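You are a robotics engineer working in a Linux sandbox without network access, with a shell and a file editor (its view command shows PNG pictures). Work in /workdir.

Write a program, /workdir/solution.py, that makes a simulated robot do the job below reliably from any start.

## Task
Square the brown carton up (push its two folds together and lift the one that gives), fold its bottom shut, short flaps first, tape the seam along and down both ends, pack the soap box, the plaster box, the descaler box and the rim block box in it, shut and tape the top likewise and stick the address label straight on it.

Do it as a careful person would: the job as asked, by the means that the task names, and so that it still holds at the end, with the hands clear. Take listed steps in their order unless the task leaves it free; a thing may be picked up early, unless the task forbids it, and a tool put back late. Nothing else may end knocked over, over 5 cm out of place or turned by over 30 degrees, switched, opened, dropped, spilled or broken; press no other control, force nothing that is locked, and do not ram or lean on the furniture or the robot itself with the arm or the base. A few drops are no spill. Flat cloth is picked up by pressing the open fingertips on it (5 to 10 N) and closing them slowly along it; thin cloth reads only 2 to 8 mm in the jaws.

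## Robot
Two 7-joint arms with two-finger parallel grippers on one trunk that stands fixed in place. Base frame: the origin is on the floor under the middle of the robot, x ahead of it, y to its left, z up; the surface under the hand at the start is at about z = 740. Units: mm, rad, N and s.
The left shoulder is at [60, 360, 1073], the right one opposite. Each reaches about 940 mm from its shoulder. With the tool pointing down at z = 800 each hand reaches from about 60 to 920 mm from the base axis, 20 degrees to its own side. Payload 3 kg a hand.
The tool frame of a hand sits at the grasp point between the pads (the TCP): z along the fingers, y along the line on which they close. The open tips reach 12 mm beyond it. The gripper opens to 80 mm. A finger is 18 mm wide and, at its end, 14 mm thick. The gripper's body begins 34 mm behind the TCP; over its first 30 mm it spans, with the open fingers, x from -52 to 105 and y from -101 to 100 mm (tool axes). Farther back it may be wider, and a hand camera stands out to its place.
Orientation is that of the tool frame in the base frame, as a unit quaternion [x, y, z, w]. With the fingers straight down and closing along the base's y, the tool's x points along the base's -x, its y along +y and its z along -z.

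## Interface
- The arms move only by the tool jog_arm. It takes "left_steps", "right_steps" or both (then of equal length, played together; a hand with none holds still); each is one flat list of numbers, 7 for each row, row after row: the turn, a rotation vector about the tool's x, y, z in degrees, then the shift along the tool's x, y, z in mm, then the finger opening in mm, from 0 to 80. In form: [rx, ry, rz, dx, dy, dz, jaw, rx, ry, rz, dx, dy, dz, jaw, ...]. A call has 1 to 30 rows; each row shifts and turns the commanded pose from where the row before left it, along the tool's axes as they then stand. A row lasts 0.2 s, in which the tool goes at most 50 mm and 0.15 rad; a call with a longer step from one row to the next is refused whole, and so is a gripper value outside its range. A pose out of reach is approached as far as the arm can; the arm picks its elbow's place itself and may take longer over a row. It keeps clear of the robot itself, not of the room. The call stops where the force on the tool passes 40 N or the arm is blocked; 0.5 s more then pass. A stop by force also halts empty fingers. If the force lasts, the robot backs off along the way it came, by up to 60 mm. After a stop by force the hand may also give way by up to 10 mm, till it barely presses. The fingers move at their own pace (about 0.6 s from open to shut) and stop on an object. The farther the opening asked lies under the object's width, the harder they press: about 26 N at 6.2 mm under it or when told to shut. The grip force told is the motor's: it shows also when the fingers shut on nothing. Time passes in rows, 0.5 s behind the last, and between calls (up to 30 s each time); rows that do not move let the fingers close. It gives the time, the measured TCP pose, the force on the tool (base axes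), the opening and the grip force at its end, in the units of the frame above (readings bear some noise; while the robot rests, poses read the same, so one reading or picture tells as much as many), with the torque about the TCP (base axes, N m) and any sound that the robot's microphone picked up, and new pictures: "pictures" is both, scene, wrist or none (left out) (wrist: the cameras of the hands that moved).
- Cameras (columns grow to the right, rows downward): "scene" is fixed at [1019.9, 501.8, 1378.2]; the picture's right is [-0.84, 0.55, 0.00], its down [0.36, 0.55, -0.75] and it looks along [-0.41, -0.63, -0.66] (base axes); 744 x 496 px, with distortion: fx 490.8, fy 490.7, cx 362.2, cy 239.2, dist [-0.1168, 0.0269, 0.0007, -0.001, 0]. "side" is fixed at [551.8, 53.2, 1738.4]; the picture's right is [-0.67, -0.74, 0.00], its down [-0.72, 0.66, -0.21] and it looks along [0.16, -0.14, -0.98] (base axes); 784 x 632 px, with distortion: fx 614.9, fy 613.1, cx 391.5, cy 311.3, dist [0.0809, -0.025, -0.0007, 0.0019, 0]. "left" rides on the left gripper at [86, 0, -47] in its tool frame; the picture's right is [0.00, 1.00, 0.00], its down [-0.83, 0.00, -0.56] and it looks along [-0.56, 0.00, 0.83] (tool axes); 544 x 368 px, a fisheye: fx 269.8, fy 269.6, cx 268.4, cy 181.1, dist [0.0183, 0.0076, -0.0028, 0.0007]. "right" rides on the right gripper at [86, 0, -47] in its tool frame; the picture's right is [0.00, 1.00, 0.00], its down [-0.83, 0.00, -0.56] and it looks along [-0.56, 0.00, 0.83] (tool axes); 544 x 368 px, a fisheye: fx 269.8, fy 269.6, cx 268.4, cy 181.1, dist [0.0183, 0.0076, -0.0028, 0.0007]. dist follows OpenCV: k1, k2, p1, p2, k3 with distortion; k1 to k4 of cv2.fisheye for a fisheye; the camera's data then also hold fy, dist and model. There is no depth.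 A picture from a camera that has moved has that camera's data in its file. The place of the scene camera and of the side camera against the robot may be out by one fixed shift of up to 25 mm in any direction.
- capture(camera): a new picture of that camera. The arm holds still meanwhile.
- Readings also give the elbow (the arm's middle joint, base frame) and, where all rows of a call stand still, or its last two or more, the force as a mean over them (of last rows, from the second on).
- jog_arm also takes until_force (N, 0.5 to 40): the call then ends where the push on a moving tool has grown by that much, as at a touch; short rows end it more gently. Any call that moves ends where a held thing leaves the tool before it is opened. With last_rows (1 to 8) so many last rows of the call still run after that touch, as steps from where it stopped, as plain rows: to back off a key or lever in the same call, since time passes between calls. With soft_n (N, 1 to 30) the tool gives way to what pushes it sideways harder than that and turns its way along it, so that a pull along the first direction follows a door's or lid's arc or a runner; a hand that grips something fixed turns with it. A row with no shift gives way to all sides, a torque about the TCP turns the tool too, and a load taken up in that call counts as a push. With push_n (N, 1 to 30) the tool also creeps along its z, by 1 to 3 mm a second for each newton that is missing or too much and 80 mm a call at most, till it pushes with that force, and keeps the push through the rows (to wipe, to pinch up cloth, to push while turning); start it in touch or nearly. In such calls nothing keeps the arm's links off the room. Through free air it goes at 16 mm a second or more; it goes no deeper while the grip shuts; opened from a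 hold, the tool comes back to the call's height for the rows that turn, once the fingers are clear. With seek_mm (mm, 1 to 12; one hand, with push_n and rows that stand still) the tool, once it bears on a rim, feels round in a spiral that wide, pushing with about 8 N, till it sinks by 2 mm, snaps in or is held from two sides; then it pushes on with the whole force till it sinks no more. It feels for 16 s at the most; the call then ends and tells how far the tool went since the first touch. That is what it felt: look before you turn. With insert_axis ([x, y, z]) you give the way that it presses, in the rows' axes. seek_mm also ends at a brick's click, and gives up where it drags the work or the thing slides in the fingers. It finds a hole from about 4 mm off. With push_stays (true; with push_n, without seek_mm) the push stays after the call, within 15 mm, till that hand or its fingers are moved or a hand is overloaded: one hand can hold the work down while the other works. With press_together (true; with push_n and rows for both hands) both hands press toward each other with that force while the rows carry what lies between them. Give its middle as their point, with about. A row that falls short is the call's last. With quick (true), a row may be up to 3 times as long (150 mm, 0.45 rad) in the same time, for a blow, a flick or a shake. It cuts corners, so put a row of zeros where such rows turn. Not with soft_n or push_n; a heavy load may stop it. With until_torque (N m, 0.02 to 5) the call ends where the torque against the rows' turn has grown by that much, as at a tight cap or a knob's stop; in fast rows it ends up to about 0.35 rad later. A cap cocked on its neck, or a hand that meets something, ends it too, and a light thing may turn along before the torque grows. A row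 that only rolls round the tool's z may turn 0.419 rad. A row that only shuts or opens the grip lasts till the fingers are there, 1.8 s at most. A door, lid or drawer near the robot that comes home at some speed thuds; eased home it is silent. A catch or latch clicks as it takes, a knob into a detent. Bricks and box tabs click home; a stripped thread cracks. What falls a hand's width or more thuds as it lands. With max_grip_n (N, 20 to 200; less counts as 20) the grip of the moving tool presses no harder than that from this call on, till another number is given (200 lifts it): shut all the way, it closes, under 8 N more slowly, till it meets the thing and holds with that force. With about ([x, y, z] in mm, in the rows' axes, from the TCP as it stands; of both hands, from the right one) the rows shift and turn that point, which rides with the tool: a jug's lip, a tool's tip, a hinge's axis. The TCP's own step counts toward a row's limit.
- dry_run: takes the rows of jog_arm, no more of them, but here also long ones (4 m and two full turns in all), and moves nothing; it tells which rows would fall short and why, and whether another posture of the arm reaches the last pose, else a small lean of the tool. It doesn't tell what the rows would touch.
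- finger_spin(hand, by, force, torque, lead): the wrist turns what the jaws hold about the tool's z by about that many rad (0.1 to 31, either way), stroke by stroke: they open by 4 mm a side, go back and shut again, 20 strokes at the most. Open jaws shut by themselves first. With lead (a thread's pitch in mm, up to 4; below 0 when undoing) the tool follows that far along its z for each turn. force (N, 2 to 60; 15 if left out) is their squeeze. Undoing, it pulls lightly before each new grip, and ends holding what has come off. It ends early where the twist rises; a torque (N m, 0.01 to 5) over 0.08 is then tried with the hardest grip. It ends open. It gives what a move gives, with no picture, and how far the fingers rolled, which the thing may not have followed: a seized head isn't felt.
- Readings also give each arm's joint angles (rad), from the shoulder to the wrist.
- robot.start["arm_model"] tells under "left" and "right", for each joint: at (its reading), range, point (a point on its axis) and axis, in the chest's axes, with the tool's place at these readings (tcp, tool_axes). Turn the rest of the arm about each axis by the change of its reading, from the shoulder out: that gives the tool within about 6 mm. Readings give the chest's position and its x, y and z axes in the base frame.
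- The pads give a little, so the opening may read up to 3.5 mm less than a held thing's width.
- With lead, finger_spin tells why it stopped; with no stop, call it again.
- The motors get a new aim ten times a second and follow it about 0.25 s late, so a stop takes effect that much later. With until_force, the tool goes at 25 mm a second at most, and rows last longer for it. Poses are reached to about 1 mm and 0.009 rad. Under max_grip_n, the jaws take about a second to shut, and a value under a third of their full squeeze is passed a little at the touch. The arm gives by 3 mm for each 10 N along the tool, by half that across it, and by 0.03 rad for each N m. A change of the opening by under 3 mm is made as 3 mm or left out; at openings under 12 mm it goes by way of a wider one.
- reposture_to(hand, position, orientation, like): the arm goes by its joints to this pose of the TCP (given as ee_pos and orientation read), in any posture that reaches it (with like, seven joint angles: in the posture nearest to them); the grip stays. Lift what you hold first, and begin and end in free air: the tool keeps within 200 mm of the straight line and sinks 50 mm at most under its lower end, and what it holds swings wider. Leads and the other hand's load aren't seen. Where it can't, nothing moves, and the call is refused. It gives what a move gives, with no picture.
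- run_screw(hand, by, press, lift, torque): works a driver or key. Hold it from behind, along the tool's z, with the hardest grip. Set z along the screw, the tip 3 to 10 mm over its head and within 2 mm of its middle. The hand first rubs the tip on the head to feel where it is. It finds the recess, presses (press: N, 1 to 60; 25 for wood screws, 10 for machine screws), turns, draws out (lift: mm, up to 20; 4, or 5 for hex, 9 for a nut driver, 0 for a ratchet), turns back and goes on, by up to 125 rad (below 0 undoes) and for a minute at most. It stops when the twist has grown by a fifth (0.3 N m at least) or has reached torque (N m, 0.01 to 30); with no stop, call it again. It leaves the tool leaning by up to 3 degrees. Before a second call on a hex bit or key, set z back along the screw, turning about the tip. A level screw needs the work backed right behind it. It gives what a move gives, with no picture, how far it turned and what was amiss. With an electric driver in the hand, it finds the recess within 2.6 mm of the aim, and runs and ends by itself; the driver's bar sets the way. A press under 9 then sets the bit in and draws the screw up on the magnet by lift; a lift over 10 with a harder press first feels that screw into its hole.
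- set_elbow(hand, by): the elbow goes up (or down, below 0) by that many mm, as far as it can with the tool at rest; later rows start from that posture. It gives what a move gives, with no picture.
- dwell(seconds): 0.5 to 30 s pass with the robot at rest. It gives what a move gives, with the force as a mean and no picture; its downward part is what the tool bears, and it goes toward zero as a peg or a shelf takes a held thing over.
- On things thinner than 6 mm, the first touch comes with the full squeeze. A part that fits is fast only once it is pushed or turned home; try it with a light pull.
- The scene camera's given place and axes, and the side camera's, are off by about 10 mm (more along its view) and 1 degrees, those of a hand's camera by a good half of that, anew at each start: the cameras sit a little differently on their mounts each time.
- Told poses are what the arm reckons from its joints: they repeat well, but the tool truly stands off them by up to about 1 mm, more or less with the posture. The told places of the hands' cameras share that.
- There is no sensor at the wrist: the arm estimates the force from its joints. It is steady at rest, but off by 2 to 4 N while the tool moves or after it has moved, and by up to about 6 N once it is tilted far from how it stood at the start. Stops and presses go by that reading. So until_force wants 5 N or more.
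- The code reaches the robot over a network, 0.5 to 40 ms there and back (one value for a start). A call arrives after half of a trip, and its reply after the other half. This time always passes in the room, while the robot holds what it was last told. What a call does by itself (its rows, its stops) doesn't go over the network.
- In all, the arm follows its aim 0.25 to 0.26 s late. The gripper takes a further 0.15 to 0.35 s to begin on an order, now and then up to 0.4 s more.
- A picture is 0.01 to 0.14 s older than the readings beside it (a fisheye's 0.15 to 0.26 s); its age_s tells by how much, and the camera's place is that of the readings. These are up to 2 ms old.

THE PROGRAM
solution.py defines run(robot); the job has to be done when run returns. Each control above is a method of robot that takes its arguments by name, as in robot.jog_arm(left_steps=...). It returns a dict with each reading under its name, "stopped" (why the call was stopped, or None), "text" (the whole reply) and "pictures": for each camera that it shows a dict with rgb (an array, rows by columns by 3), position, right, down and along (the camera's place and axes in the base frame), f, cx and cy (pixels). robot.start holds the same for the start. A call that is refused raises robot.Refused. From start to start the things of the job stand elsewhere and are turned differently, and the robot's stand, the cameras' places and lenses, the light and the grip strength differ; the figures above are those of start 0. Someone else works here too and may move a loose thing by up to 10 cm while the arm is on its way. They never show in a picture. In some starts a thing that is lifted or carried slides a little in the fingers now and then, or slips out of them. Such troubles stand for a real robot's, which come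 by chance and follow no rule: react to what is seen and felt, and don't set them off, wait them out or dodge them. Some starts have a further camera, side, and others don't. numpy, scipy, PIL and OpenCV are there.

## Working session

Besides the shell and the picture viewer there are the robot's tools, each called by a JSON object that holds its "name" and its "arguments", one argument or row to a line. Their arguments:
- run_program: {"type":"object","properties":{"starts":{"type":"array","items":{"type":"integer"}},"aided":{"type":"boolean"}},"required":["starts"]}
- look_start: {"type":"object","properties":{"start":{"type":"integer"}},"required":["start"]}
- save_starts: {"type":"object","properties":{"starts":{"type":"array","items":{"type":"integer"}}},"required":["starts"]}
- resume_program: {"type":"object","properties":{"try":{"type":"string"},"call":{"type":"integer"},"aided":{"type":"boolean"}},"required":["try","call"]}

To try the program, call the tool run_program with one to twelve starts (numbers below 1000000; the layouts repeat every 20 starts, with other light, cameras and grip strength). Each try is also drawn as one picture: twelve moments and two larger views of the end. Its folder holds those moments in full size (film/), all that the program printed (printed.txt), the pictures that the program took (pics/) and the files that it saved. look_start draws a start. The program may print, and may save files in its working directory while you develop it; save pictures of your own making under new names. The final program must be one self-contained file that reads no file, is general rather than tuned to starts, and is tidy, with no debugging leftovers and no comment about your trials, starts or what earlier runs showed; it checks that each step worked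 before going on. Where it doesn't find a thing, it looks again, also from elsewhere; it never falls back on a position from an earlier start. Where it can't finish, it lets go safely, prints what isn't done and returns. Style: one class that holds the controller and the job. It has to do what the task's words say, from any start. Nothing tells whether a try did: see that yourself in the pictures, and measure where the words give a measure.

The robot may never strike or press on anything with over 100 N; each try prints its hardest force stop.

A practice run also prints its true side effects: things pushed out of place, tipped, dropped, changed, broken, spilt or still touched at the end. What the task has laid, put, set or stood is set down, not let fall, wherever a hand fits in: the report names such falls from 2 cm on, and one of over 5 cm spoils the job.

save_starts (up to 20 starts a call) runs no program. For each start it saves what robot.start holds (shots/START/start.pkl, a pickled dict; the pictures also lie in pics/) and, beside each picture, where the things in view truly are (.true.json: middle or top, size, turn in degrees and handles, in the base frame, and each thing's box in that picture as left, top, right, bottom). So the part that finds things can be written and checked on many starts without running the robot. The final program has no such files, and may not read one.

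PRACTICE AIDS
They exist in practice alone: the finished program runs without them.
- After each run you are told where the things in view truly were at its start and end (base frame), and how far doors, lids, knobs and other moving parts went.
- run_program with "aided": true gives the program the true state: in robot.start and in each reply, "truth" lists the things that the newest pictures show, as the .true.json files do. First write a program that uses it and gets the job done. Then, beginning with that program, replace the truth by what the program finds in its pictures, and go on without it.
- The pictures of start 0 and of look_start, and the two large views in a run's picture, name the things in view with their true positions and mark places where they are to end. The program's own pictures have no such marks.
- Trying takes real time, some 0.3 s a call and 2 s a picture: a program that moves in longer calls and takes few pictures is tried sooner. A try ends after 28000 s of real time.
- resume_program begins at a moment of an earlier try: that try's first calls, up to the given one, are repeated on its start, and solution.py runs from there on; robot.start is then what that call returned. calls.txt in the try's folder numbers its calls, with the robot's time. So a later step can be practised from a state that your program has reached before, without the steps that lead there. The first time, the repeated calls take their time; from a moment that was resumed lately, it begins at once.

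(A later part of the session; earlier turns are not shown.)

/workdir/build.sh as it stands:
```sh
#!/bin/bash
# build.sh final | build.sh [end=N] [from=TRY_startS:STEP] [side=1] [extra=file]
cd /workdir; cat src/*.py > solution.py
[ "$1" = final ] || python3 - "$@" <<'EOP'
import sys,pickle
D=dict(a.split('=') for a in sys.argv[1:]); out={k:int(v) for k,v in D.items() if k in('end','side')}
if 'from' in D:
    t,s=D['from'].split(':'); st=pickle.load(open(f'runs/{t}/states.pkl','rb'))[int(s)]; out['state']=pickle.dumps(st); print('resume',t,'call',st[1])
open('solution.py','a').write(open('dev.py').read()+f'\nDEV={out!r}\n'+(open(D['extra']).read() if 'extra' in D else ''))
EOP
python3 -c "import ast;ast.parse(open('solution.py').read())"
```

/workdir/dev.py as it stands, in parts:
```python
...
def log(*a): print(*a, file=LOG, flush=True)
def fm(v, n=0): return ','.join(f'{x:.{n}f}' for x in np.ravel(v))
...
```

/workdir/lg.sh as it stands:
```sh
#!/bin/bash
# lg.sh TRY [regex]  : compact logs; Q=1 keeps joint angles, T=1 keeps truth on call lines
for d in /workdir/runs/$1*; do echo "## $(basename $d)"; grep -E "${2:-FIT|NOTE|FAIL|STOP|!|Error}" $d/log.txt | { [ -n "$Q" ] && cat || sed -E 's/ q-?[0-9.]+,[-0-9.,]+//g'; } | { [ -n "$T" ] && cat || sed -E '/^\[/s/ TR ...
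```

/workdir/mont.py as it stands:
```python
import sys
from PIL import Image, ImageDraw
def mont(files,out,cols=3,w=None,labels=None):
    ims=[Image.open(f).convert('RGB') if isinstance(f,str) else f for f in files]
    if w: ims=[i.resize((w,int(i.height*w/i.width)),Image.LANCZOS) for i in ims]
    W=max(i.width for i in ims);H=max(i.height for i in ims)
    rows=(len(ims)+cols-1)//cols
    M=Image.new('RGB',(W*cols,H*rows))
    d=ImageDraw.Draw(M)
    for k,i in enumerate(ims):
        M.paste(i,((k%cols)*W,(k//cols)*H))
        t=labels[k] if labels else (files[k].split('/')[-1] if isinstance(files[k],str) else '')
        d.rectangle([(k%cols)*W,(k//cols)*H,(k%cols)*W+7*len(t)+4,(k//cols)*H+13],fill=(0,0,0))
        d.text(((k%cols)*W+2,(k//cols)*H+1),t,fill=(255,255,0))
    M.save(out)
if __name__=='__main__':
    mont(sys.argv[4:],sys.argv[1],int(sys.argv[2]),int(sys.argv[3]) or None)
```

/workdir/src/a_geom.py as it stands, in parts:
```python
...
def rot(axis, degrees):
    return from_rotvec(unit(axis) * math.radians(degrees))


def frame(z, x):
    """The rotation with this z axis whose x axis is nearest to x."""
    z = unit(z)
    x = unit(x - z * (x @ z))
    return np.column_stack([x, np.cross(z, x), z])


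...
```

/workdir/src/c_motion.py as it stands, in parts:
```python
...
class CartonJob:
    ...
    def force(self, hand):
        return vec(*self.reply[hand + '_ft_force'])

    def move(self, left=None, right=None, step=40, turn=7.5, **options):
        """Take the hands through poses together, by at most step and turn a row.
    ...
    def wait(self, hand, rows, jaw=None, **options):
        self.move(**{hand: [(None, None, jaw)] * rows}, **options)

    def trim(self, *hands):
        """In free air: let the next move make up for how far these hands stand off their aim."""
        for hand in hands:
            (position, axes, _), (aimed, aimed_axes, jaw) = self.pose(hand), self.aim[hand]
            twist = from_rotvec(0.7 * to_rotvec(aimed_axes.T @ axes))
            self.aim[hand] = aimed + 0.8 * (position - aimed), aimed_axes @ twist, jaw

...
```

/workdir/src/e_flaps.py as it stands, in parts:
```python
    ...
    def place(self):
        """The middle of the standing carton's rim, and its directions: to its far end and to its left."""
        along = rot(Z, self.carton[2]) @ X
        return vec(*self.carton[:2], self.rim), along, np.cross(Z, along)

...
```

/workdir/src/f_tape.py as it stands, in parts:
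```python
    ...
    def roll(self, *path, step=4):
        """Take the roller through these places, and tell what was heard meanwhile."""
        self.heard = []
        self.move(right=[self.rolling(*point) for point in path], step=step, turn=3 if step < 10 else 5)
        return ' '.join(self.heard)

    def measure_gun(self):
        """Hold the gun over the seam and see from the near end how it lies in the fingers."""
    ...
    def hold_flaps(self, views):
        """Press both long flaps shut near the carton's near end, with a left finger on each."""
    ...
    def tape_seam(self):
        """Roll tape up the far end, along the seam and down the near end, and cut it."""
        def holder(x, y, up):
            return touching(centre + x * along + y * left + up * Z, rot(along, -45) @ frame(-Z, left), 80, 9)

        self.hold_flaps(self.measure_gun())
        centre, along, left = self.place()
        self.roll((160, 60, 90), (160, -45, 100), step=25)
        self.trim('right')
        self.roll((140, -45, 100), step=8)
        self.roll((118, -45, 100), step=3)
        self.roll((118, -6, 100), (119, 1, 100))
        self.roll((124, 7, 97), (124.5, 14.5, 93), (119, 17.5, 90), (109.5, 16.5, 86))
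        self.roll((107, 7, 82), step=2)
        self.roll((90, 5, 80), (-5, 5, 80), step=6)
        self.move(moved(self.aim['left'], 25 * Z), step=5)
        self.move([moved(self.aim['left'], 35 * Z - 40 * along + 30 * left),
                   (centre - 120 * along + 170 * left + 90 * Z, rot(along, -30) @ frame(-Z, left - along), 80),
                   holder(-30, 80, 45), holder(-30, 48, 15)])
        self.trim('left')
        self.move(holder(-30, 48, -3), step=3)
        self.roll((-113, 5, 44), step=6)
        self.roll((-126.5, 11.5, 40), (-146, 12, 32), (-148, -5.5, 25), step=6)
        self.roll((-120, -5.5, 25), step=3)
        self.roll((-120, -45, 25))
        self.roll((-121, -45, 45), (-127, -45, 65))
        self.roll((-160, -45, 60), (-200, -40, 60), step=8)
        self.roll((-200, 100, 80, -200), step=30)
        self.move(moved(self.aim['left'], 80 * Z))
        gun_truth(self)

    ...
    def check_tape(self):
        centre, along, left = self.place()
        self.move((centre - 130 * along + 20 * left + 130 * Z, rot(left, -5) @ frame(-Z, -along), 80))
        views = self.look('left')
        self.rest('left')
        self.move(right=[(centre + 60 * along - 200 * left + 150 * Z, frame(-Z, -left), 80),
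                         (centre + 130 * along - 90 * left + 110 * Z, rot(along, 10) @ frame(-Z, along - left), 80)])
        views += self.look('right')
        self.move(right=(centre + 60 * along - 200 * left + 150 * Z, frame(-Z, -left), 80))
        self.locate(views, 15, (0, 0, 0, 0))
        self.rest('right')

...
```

{"name": "resume_program", "arguments": {
  "try": "066_start7",
  "call": 102,
  "aided": true
}}

```text
start 7: the program ran to its end; ended at 271 s after 63 calls; force stops 0; side effects: supplies back bottom is still touched; supplies front bottom is still touched; supplies gun is still touched; picture: runs/067_start7/film.png
truly, at the start (base frame, mm): brown carton middle [737.0, -208.0, 742.0], turned -106.0 degrees; soap box middle [791.0, 51.0, 755.0], turned -98.0 degrees; brown carton inside top [694.0, -196.0, 828.0], turned -106.0 degrees; plaster box middle [790.0, 188.0, 753.0], turned -75.0 degrees; descaler box middle [669.0, 31.0, 757.0], turned -85.0 degrees; rim block box middle [675.0, 164.0, 756.0], turned -102.0 degrees; address label middle [912.0, 109.0, 815.0], turned -54.0 degrees; brown carton back bottom flap middle [599.0, -345.0, 752.0], turned to 0.0 degrees (shut 90.0, open 0.0); brown carton right bottom flap middle [593.0, -380.0, 745.0], turned to -0.0 degrees (shut 90.0, open 0.0); brown carton back wall middle [690.0, -372.0, 752.0], turned to 178.0 degrees (shut 90.0, open 0.0); brown carton right wall middle [680.0, -405.0, 745.0], turned to 2.0 degrees (shut 90.0, open 0.0); brown carton front bottom flap middle [647.0, -182.0, 742.0], turned to 0.0 degrees (shut 90.0, open 0.0); brown carton left bottom flap middle [661.0, -150.0, 749.0], turned to 0.0 degrees (shut 90.0, open 0.0);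 brown carton back top flap middle [780.0, -398.0, 752.0], turned to 0.0 degrees (shut 90.0, open 0.0); brown carton right top flap middle [766.0, -430.0, 745.0], turned to -0.0 degrees (shut 90.0, open 0.0); brown carton left wall middle [747.0, -175.0, 749.0], turned to 2.0 degrees (shut 90.0, open 0.0)
truly, at the end (base frame, mm): brown carton middle [726.0, -109.0, 876.0], turned 158.0 degrees; soap box middle [791.0, 51.0, 755.0], turned -98.0 degrees; brown carton inside top [693.0, -189.0, 921.0], turned 158.0 degrees; plaster box middle [790.0, 188.0, 753.0], turned -75.0 degrees; descaler box middle [669.0, 31.0, 757.0], turned -85.0 degrees; rim block box middle [675.0, 164.0, 756.0], turned -102.0 degrees; address label middle [912.0, 109.0, 815.0], turned -54.0 degrees; brown carton right bottom flap middle [617.0, -160.0, 923.0], turned to 90.0 degrees (shut 90.0, open 0.0); red tape gun middle [885.0, -270.0, 1166.0], turned -62.0 degrees; brown carton back bottom flap middle [671.0, -227.0, 927.0], turned to 90.3 degrees (shut 90.0, open 0.0); brown carton front bottom flap middle [710.0, -149.0, 927.0], turned to 90.3 degrees (shut 90.0, open 0.0); brown carton right wall middle [577.0, -142.0, 876.0], turned to 87.7 degrees (shut 90.0, open 0.0); brown carton back wall middle [654.0, -267.0, 876.0], turned to 92.3 degrees (shut 90.0, open 0.0); brown carton left bottom flap middle [764.0, -216.0, 923.0], turned to 90.0 degrees (shut 90.0, open 0.0); brown carton right top flap middle [578.0, -142.0, 787.0], turned to 1.3 degrees (shut 90.0, open 0.0); brown carton back top flap middle [655.0, -266.0, 783.0], turned to 1.3 degrees (shut 90.0, open 0.0)
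truly, parts that move: brown carton back bottom flap turns from 90 (shut) to 0 (open) degrees: 0 at the start, 0 to 90.3 on the way, 90.3 at the end; brown carton right bottom flap turns from 90 (shut) to 0 (open) degrees: -0 at the start, -0 to 90 on the way, 90 at the end; brown carton back wall turns from 90 (shut) to 0 (open) degrees: 178 at the start, 92.2 to 178 on the way, 92.3 at the end; brown carton right wall turns from 90 (shut) to 0 (open) degrees: 2 at the start, 2 to 87.8 on the way, 87.7 at the end; brown carton front bottom flap turns from 90 (shut) to 0 (open) degrees: 0 at the start, 0 to 90.3 on the way, 90.3 at the end; brown carton left bottom flap turns from 90 (shut) to 0 (open) degrees: 0 at the start, 0 to 90 on the way, 90 at the end; brown carton back top flap turns from 90 (shut) to 0 (open) degrees: 0 at the start, 0 to 1.3 on the way, 1.3 at the end; brown carton right top flap turns from 90 (shut) to 0 (open) degrees: -0 at the start, -0 to 1.3 on the way, 1.3 at the end
```

```bash
cd /workdir && W=150 ./lg.sh 067 "NOTE|!" | cut -c1-120; python3 - <<'EOF'
from PIL import Image
from mont import mont
import glob
fs=sorted(glob.glob('/workdir/runs/067_start7/pics/*scene.png'))
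mont([Image.open(f).crop((220,40,420,330)).resize((500,725),Image.BICUBIC) for f in (fs[2],fs[-2],fs[-1])],'v/a.png',3,labels=list('abc'))
EOF
```

```text
## 067_start7
  NOTE gun in tool: centre -42.4,17.7,9.2 handle 47.2,1.1,-17.3 pitch 16.4 yaw -14 tilt 92
  NOTE gun in tool: centre -42.5,18.7,9 handle 46.7,0.3,-18 pitch 16.8 yaw 156 tilt 90
  NOTE 100 128 touch  3.5
  NOTE   z -35  2.9 22 19.7
  NOTE   z -20  4 22 19.8
  NOTE   z -8  2.8 22.3 20.3
  NOTE   off 
  NOTE gun in tool: centre -42.6,20.1,9.3 handle 46.2,-1.8,-17.5 pitch 16.8 yaw 152 tilt 91
  NOTE 100 118 touch  2.7
  NOTE   z -35  3.1 22.9 19.8
  NOTE   z -20  1.2 22.9 20.1
  NOTE   z -8  2.9 22.9 19.6
  NOTE   off 
  NOTE gun in tool: centre -43.3,23.1,9.2 handle 44.1,-4.4,-16.1 pitch 16.1 yaw 174 tilt 90
  NOTE 100 106 touch  2.2
  NOTE   z -35  3 24.2 19.4
  NOTE   z -20  1.8 24.2 20
  NOTE   z -8  1.9 24.2 19.8
  NOTE   off 
[160] 267s roll:899 |r 915,-280,1038 F-0,-3,0 w22 ! right hand out of reach, approached as far as the arm can: row 1 (ro
  NOTE a pose was out of reach
[162] 268s roll:899 |r 915,-281,1037 F1,-1,-2 w22 ! right hand out of reach, approached as far as the arm can: row 1 (ro
  NOTE a pose was out of reach
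```

View /workdir/v/a.png

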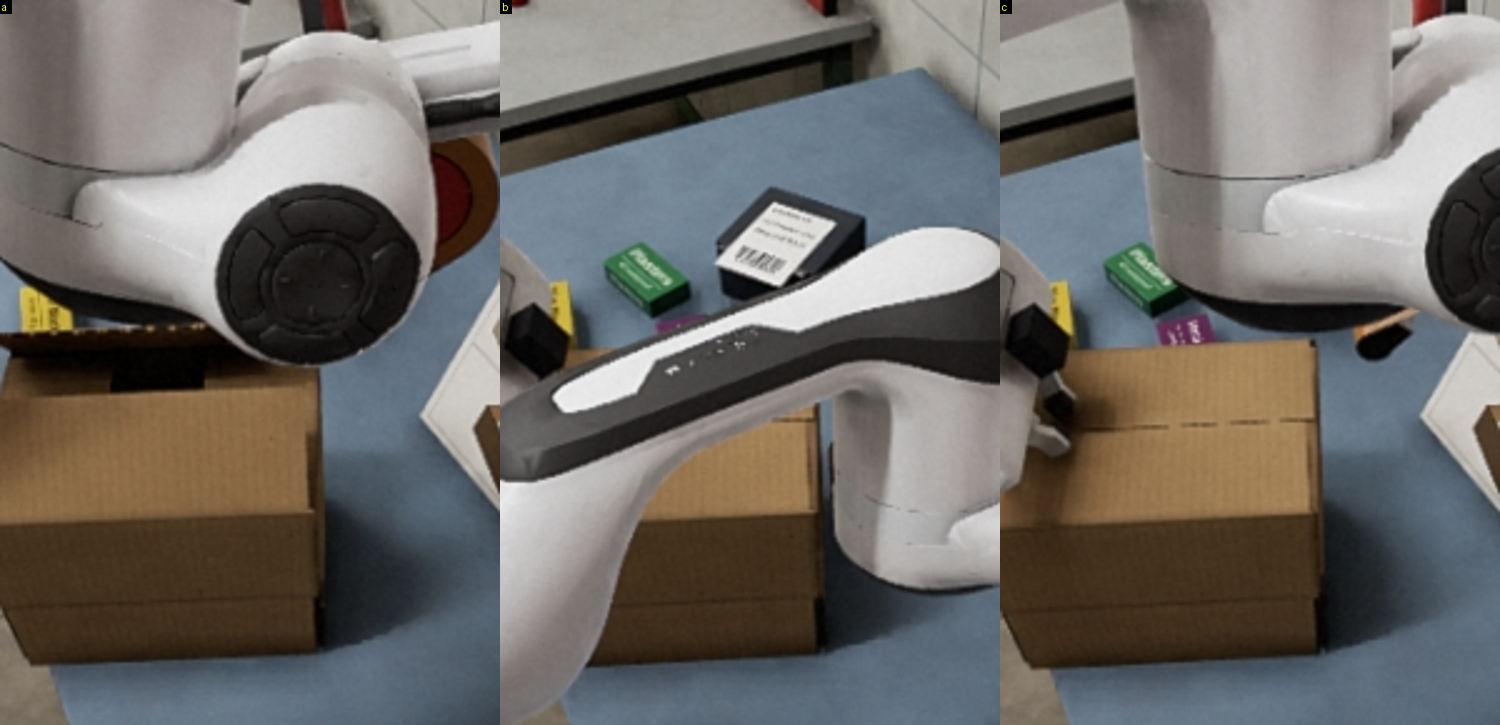

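```bash
cd /workdir && cat > x1.py <<'EOF'
def after(job):
    job.hold_flaps(job.measure_gun())
    centre, along, left = job.place()
    def F():
        job.wait('right', 4); return job.force('right') @ along
    job.roll((160, 60, 90), (160, -45, 100), step=25)
    def test(al, x, z0, step):
        job.roll((148, z0, al), step=8); job.trim('right'); job.roll((147, z0, al)); f0 = F()
        h = job.roll((x, z0, al), step=step); f1 = F()
        log('  NOTE', al, x, z0, step, 'touch', h, round(f1 - f0, 1), job.reply['right_gripper_width'], fm(job.reply['right_torque'], 2))
        if step < 10:
            for z in (z0 + 15, -8):
                h = job.roll((x, z, al)); log('  NOTE   z', z, h, round(F() - f0, 1), job.reply['right_gripper_width'])
        log('  NOTE   off', job.roll((147, -8 if step < 10 else z0, al)))
    test(90, 125, -40, 3); test(82, 125, -40, 3); test(76, 126, -35, 3)
    for z in (-40, -25, -10): test(98, 115, z, 40)
    job.roll((160, 0, 100), (160, 100, 90), step=20)
EOF
./build.sh from=066_start7:6 end=6 extra=x1.py
```

```text
resume 066_start7 call 102
```

{"name": "resume_program", "arguments": {
  "try": "066_start7",
  "call": 102
}}

```text
start 7: the program ran to its end; ended at 282 s after 61 calls; force stops 0; side effects: supplies back bottom is still touched; supplies front bottom is still touched; supplies gun is still touched; picture: runs/068_start7/film.png
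truly, at the start (base frame, mm): brown carton middle [737.0, -208.0, 742.0], turned -106.0 degrees; soap box middle [791.0, 51.0, 755.0], turned -98.0 degrees; brown carton inside top [694.0, -196.0, 828.0], turned -106.0 degrees; plaster box middle [790.0, 188.0, 753.0], turned -75.0 degrees; descaler box middle [669.0, 31.0, 757.0], turned -85.0 degrees; rim block box middle [675.0, 164.0, 756.0], turned -102.0 degrees; address label middle [912.0, 109.0, 815.0], turned -54.0 degrees; brown carton back bottom flap middle [599.0, -345.0, 752.0], turned to 0.0 degrees (shut 90.0, open 0.0); brown carton right bottom flap middle [593.0, -380.0, 745.0], turned to -0.0 degrees (shut 90.0, open 0.0); brown carton back wall middle [690.0, -372.0, 752.0], turned to 178.0 degrees (shut 90.0, open 0.0); brown carton right wall middle [680.0, -405.0, 745.0], turned to 2.0 degrees (shut 90.0, open 0.0); brown carton front bottom flap middle [647.0, -182.0, 742.0], turned to 0.0 degrees (shut 90.0, open 0.0); brown carton left bottom flap middle [661.0, -150.0, 749.0], turned to 0.0 degrees (shut 90.0, open 0.0); brown carton back top flap middle [780.0, -398.0, 752.0], turned to 0.0 degrees (shut 90.0, open 0.0); brown carton right top flap middle [766.0, -430.0, 745.0], turned to -0.0 degrees (shut 90.0, open 0.0); brown carton left wall middle [747.0, -175.0, 749.0], turned to 2.0 degrees (shut 90.0, open 0.0)
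truly, at the end (base frame, mm): brown carton middle [726.0, -108.0, 876.0], turned 158.0 degrees; soap box middle [791.0, 51.0, 755.0], turned -98.0 degrees; brown carton inside top [693.0, -189.0, 921.0], turned 158.0 degrees; plaster box middle [790.0, 188.0, 753.0], turned -75.0 degrees; descaler box middle [669.0, 31.0, 757.0], turned -85.0 degrees; rim block box middle [675.0, 164.0, 756.0], turned -102.0 degrees; address label middle [912.0, 109.0, 815.0], turned -54.0 degrees; brown carton right bottom flap middle [617.0, -159.0, 923.0], turned to 90.0 degrees (shut 90.0, open 0.0); red tape gun middle [887.0, -270.0, 1167.0], turned -92.0 degrees; brown carton back bottom flap middle [671.0, -227.0, 927.0], turned to 90.3 degrees (shut 90.0, open 0.0); brown carton front bottom flap middle [710.0, -148.0, 927.0], turned to 90.3 degrees (shut 90.0, open 0.0); brown carton right wall middle [577.0, -142.0, 876.0], turned to 87.7 degrees (shut 90.0, open 0.0); brown carton back wall middle [654.0, -267.0, 876.0], turned to 92.3 degrees (shut 90.0, open 0.0); brown carton left bottom flap middle [764.0, -216.0, 923.0], turned to 90.0 degrees (shut 90.0, open 0.0); brown carton right top flap middle [578.0, -142.0, 787.0], turned to 1.3 degrees (shut 90.0, open 0.0); brown carton back top flap middle [655.0, -266.0, 783.0], turned to 0.8 degrees (shut 90.0, open 0.0)
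truly, parts that move: brown carton back bottom flap turns from 90 (shut) to 0 (open) degrees: 0 at the start, 0 to 90.3 on the way, 90.3 at the end; brown carton right bottom flap turns from 90 (shut) to 0 (open) degrees: -0 at the start, -0 to 90 on the way, 90 at the end; brown carton back wall turns from 90 (shut) to 0 (open) degrees: 178 at the start, 92.2 to 178 on the way, 92.3 at the end; brown carton right wall turns from 90 (shut) to 0 (open) degrees: 2 at the start, 2 to 87.8 on the way, 87.7 at the end; brown carton front bottom flap turns from 90 (shut) to 0 (open) degrees: 0 at the start, 0 to 90.3 on the way, 90.3 at the end; brown carton left bottom flap turns from 90 (shut) to 0 (open) degrees: 0 at the start, 0 to 90 on the way, 90 at the end; brown carton back top flap turns from 90 (shut) to 0 (open) degrees: 0 at the start, 0 to 1.2 on the way, 0.8 at the end; brown carton right top flap turns from 90 (shut) to 0 (open) degrees: -0 at the start, -0 to 1.3 on the way, 1.3 at the end
```

```bash
cd /workdir && W=150 ./lg.sh 068 "NOTE|!" | cut -c1-120
```

```text
## 068_start7
  NOTE 90 125 -40 3 touch  2.6 22 -0.36,-0.49,0.29
  NOTE   z -25  1.9 22.3
  NOTE   z -8  2.3 22.3
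  NOTE   off 
  NOTE 82 125 -40 3 touch  3.1 22 -0.24,-0.51,0.11
  NOTE   z -25  2.2 22
  NOTE   z -8  3.5 22.3
  NOTE   off 
  NOTE 76 126 -35 3 touch  5.7 22.3 -0.24,-0.50,0.34
  NOTE   z -20  5.5 22.3
  NOTE   z -8  3.8 22.3
  NOTE   off 
[147] 261s roll:899 |r 855,-252,1069 F4,-4,-2 w23 ! heard: rip
  NOTE 98 115 -40 40 touch heard: rip 3.1 23.2 -0.31,-0.58,0.18
  NOTE   off 
[153] 268s roll:899 |r 855,-253,1083 F5,-5,-2 w23 ! heard: rip
  NOTE 98 115 -25 40 touch heard: rip 3.9 23.2 -0.56,-0.32,0.17
  NOTE   off 
[159] 276s roll:899 |r 855,-254,1099 F4,-4,-1 w23 ! heard: rip
  NOTE 98 115 -10 40 touch heard: rip 2.6 23.2 -0.71,-0.49,0.12
  NOTE   off 
[162] 282s roll:899 |r 872,-259,1216 F-1,-2,-1 w22 ! heard: snap
```

```bash
cd /workdir && python3 - <<'EOF'
p='/workdir/src/f_tape.py'; s=open(p).read()
s=s.replace('''        self.roll((140, -45, 100), step=8)
        self.roll((118, -45, 100), step=3)
        self.roll((118, -6, 100), (119, 1, 100))
''','''        self.roll((147, -45, 98), step=8)
        for z in (-45, -37, -29, -21, -13, -5):
            dab(1, z, 98)
        self.roll((119, -5, 100), (119, 1, 100))
''')
s=s.replace('''        self.roll((-120, -5.5, 25), step=3)
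        self.roll((-120, -45, 25))
        self.roll((-121, -45, 45), (-127, -45, 65))
''','''        for z in (-5, -13, -21, -29, -37, -45):
            dab(-1, z, 25)
        self.roll((-120, -45, 25))
        for tilt in (35, 45, 55, 65):
            self.roll((-120 - max(0, tilt - 42) * .3, -45, tilt))
''')
s=s.replace('''        self.hold_flaps(self.measure_gun())
''','''        def dab(end, z, tilt):
            clear, pressed = (end * 148, z, tilt), (end * 116, z, tilt)
            return self.roll(clear, clear, pressed, pressed, pressed, clear, step=40)

        self.hold_flaps(self.measure_gun())
''')
s=s.replace('''        self.move((centre - 130 * along + 20 * left + 130 * Z, rot(left, -5) @ frame(-Z, -along), 80))''','''        self.move((centre - 150 * along + 20 * left + 90 * Z, rot(left, -10) @ frame(-Z, -along), 80))''')
open(p,'w').write(s)
EOF
./build.sh from=066_start7:6
```

```text
resume 066_start7 call 102
```

{"name": "resume_program", "arguments": {
  "try": "066_start7",
  "call": 102
}}

```text
start 7: the program ran to its end; ended at 353 s after 72 calls; force stops 0; side effects: none; picture: runs/069_start7/film.png
truly, at the start (base frame, mm): brown carton middle [737.0, -208.0, 742.0], turned -106.0 degrees; soap box middle [791.0, 51.0, 755.0], turned -98.0 degrees; brown carton inside top [694.0, -196.0, 828.0], turned -106.0 degrees; plaster box middle [790.0, 188.0, 753.0], turned -75.0 degrees; descaler box middle [669.0, 31.0, 757.0], turned -85.0 degrees; rim block box middle [675.0, 164.0, 756.0], turned -102.0 degrees; address label middle [912.0, 109.0, 815.0], turned -54.0 degrees; brown carton back bottom flap middle [599.0, -345.0, 752.0], turned to 0.0 degrees (shut 90.0, open 0.0); brown carton right bottom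 flap middle [593.0, -380.0, 745.0], turned to -0.0 degrees (shut 90.0, open 0.0); brown carton back wall middle [690.0, -372.0, 752.0], turned to 178.0 degrees (shut 90.0, open 0.0); brown carton right wall middle [680.0, -405.0, 745.0], turned to 2.0 degrees (shut 90.0, open 0.0); brown carton front bottom flap middle [647.0, -182.0, 742.0], turned to 0.0 degrees (shut 90.0, open 0.0); brown carton left bottom flap middle [661.0, -150.0, 749.0], turned to 0.0 degrees (shut 90.0, open 0.0); brown carton back top flap middle [780.0, -398.0, 752.0], turned to 0.0 degrees (shut 90.0, open 0.0); brown carton right top flap middle [766.0, -430.0, 745.0], turned to -0.0 degrees (shut 90.0, open 0.0); brown carton left wall middle [747.0, -175.0, 749.0], turned to 2.0 degrees (shut 90.0, open 0.0)
truly, at the end (base frame, mm): brown carton middle [660.0, -62.0, 792.0], turned -19.0 degrees; soap box middle [791.0, 51.0, 755.0], turned -98.0 degrees; plaster box middle [790.0, 188.0, 753.0], turned -75.0 degrees; descaler box middle [669.0, 31.0, 757.0], turned -85.0 degrees; rim block box middle [675.0, 164.0, 756.0], turned -102.0 degrees; address label middle [912.0, 109.0, 815.0], turned -54.0 degrees; brown carton back top flap middle [609.0, -227.0, 886.0], turned to 0.8 degrees (shut 90.0, open 0.0); brown carton front top flap middle [660.0, -62.0, 886.0], turned to 0.7 degrees (shut 90.0, open 0.0); brown carton left top flap middle [519.0, -105.0, 882.0], turned to 0.0 degrees (shut 90.0, open 0.0); brown carton left wall middle [519.0, -105.0, 792.0], turned to 87.8 degrees (shut 90.0, open 0.0); brown carton back wall middle [609.0, -228.0, 792.0], turned to 92.2 degrees (shut 90.0, open 0.0); brown carton right top flap middle [749.0, -184.0, 882.0], turned to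 1.2 degrees (shut 90.0, open 0.0); brown carton left bottom flap middle [561.0, -118.0, 746.0], turned to 90.0 degrees (shut 90.0, open 0.0); brown carton front bottom flap middle [646.0, -103.0, 742.0], turned to 90.2 degrees (shut 90.0, open 0.0); brown carton back bottom flap middle [623.0, -187.0, 742.0], turned to 90.2 degrees (shut 90.0, open 0.0); brown carton right wall middle [750.0, -185.0, 792.0], turned to 87.8 degrees (shut 90.0, open 0.0)
truly, parts that move: brown carton back bottom flap turns from 90 (shut) to 0 (open) degrees: 0 at the start, 0 to 90.3 on the way, 90.2 at the end; brown carton right bottom flap turns from 90 (shut) to 0 (open) degrees: -0 at the start, -0 to 90.1 on the way, 90 at the end; brown carton back wall turns from 90 (shut) to 0 (open) degrees: 178 at the start, 92.2 to 178 on the way, 92.2 at the end; brown carton right wall turns from 90 (shut) to 0 (open) degrees: 2 at the start, 2 to 87.8 on the way, 87.8 at the end; brown carton front bottom flap turns from 90 (shut) to 0 (open) degrees: 0 at the start, 0 to 90.3 on the way, 90.2 at the end; brown carton left bottom flap turns from 90 (shut) to 0 (open) degrees: 0 at the start, 0 to 90 on the way, 90 at the end; brown carton back top flap turns from 90 (shut) to 0 (open) degrees: 0 at the start, 0 to 1.6 on the way, 0.8 at the end; brown carton right top flap turns from 90 (shut) to 0 (open) degrees: -0 at the start, -0 to 1.3 on the way, 1.2 at the end
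```

```bash
cd /workdir && ls && ls runs | tail -5 && ./lg.sh 069 "NOTE|!|FIT|==" | head -80
```

```text
build.sh
cal.pkl
cam.py
crop.py
dev.py
e1.py
e10.py
e11.py
e12.py
e13.py
e14.py
e15.py
e16.py
e17.py
e18.py
e19.py
e2.py
e20.py
e3.py
e4.py
e5.py
e6.py
e7.py
e8.py
e9.py
f2.py
fl.py
gunlib.py
kin.py
l2.sh
l3.sh
last.sh
lg.sh
lib.py
mk.sh
mont.py
off.py
offv.py
p1.py
p2.py
p3.py
p4.py
pics
pk.py
plan.py
runs
shots
solution.py
sq.py
src
start0
t.py
t1.py
t2.py
t3.py
t4.py
tp.py
v
x1.py
065_start7
066_start7
067_start7
068_start7
069_start7
## 069_start7
== 6 tape
  FIT1 measure_gun:913 red or orange 2.1,-0.2,-1.2,0,1.4,-0.5 q0.76 
  FIT2 locate:763 691.5,-185.9,-22.9,87.9,42.9,88,38.2,88 q0.67 TR 
  FIT3 locate:763 690,-188.6,-21.8,87.6,89.7,90,90.1,90 q0.67 TR 
[115] 216s roll:899 |r 884,-263,1064 F1,-3,-2 w22 ! heard: rip
[116] 218s roll:899 |r 884,-264,1072 F1,-1,-2 w22 ! heard: rip
[122] 232s roll:899 |r 811,-235,1137 F3,-3,6 w22 ! heard: rip
[124] 238s roll:899 |r 688,-186,1128 F2,-4,10 w26 ! heard: rip, rip
[128] 253s roll:899 |r 526,-120,1095 F1,-3,2 w24 ! heard: rip, rip, rip, rip
[129] 255s roll:899 |r 482,-103,1088 F2,-3,2 w23 ! heard: rip
[130] 259s roll:899 |r 409,-72,1031 F2,-2,-2 w22 ! heard: rip
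[131] 261s roll:899 |r 408,-73,1032 F0,-2,-2 w25 ! heard: rip
[133] 265s roll:899 |r 409,-73,1016 F1,-2,-2 w26 ! heard: rip
[143] 286s roll:899 |r 431,-299,1217 F1,-2,-3 w22 ! heard: snap
== done; resume step 7 at call 145
== 7 return
== done; resume step 8 at call 151
== 8 check
  FIT4 locate:763 691.6,-187.6,-21.3,87.4,89.7,90,90.1,90 q0.85 TR 
== done; resume step 9 at call 158
== 9 turn
  NOTE clamp 21.1
  NOTE clamp 19.7
  NOTE clamp 29.3
  NOTE clamp 21
  FIT5 locate:763 638,-145.1,-19.4,90,0.5,1.2,-1,0.1 q0.79 TR 
== done; resume step 10 at call 173
```

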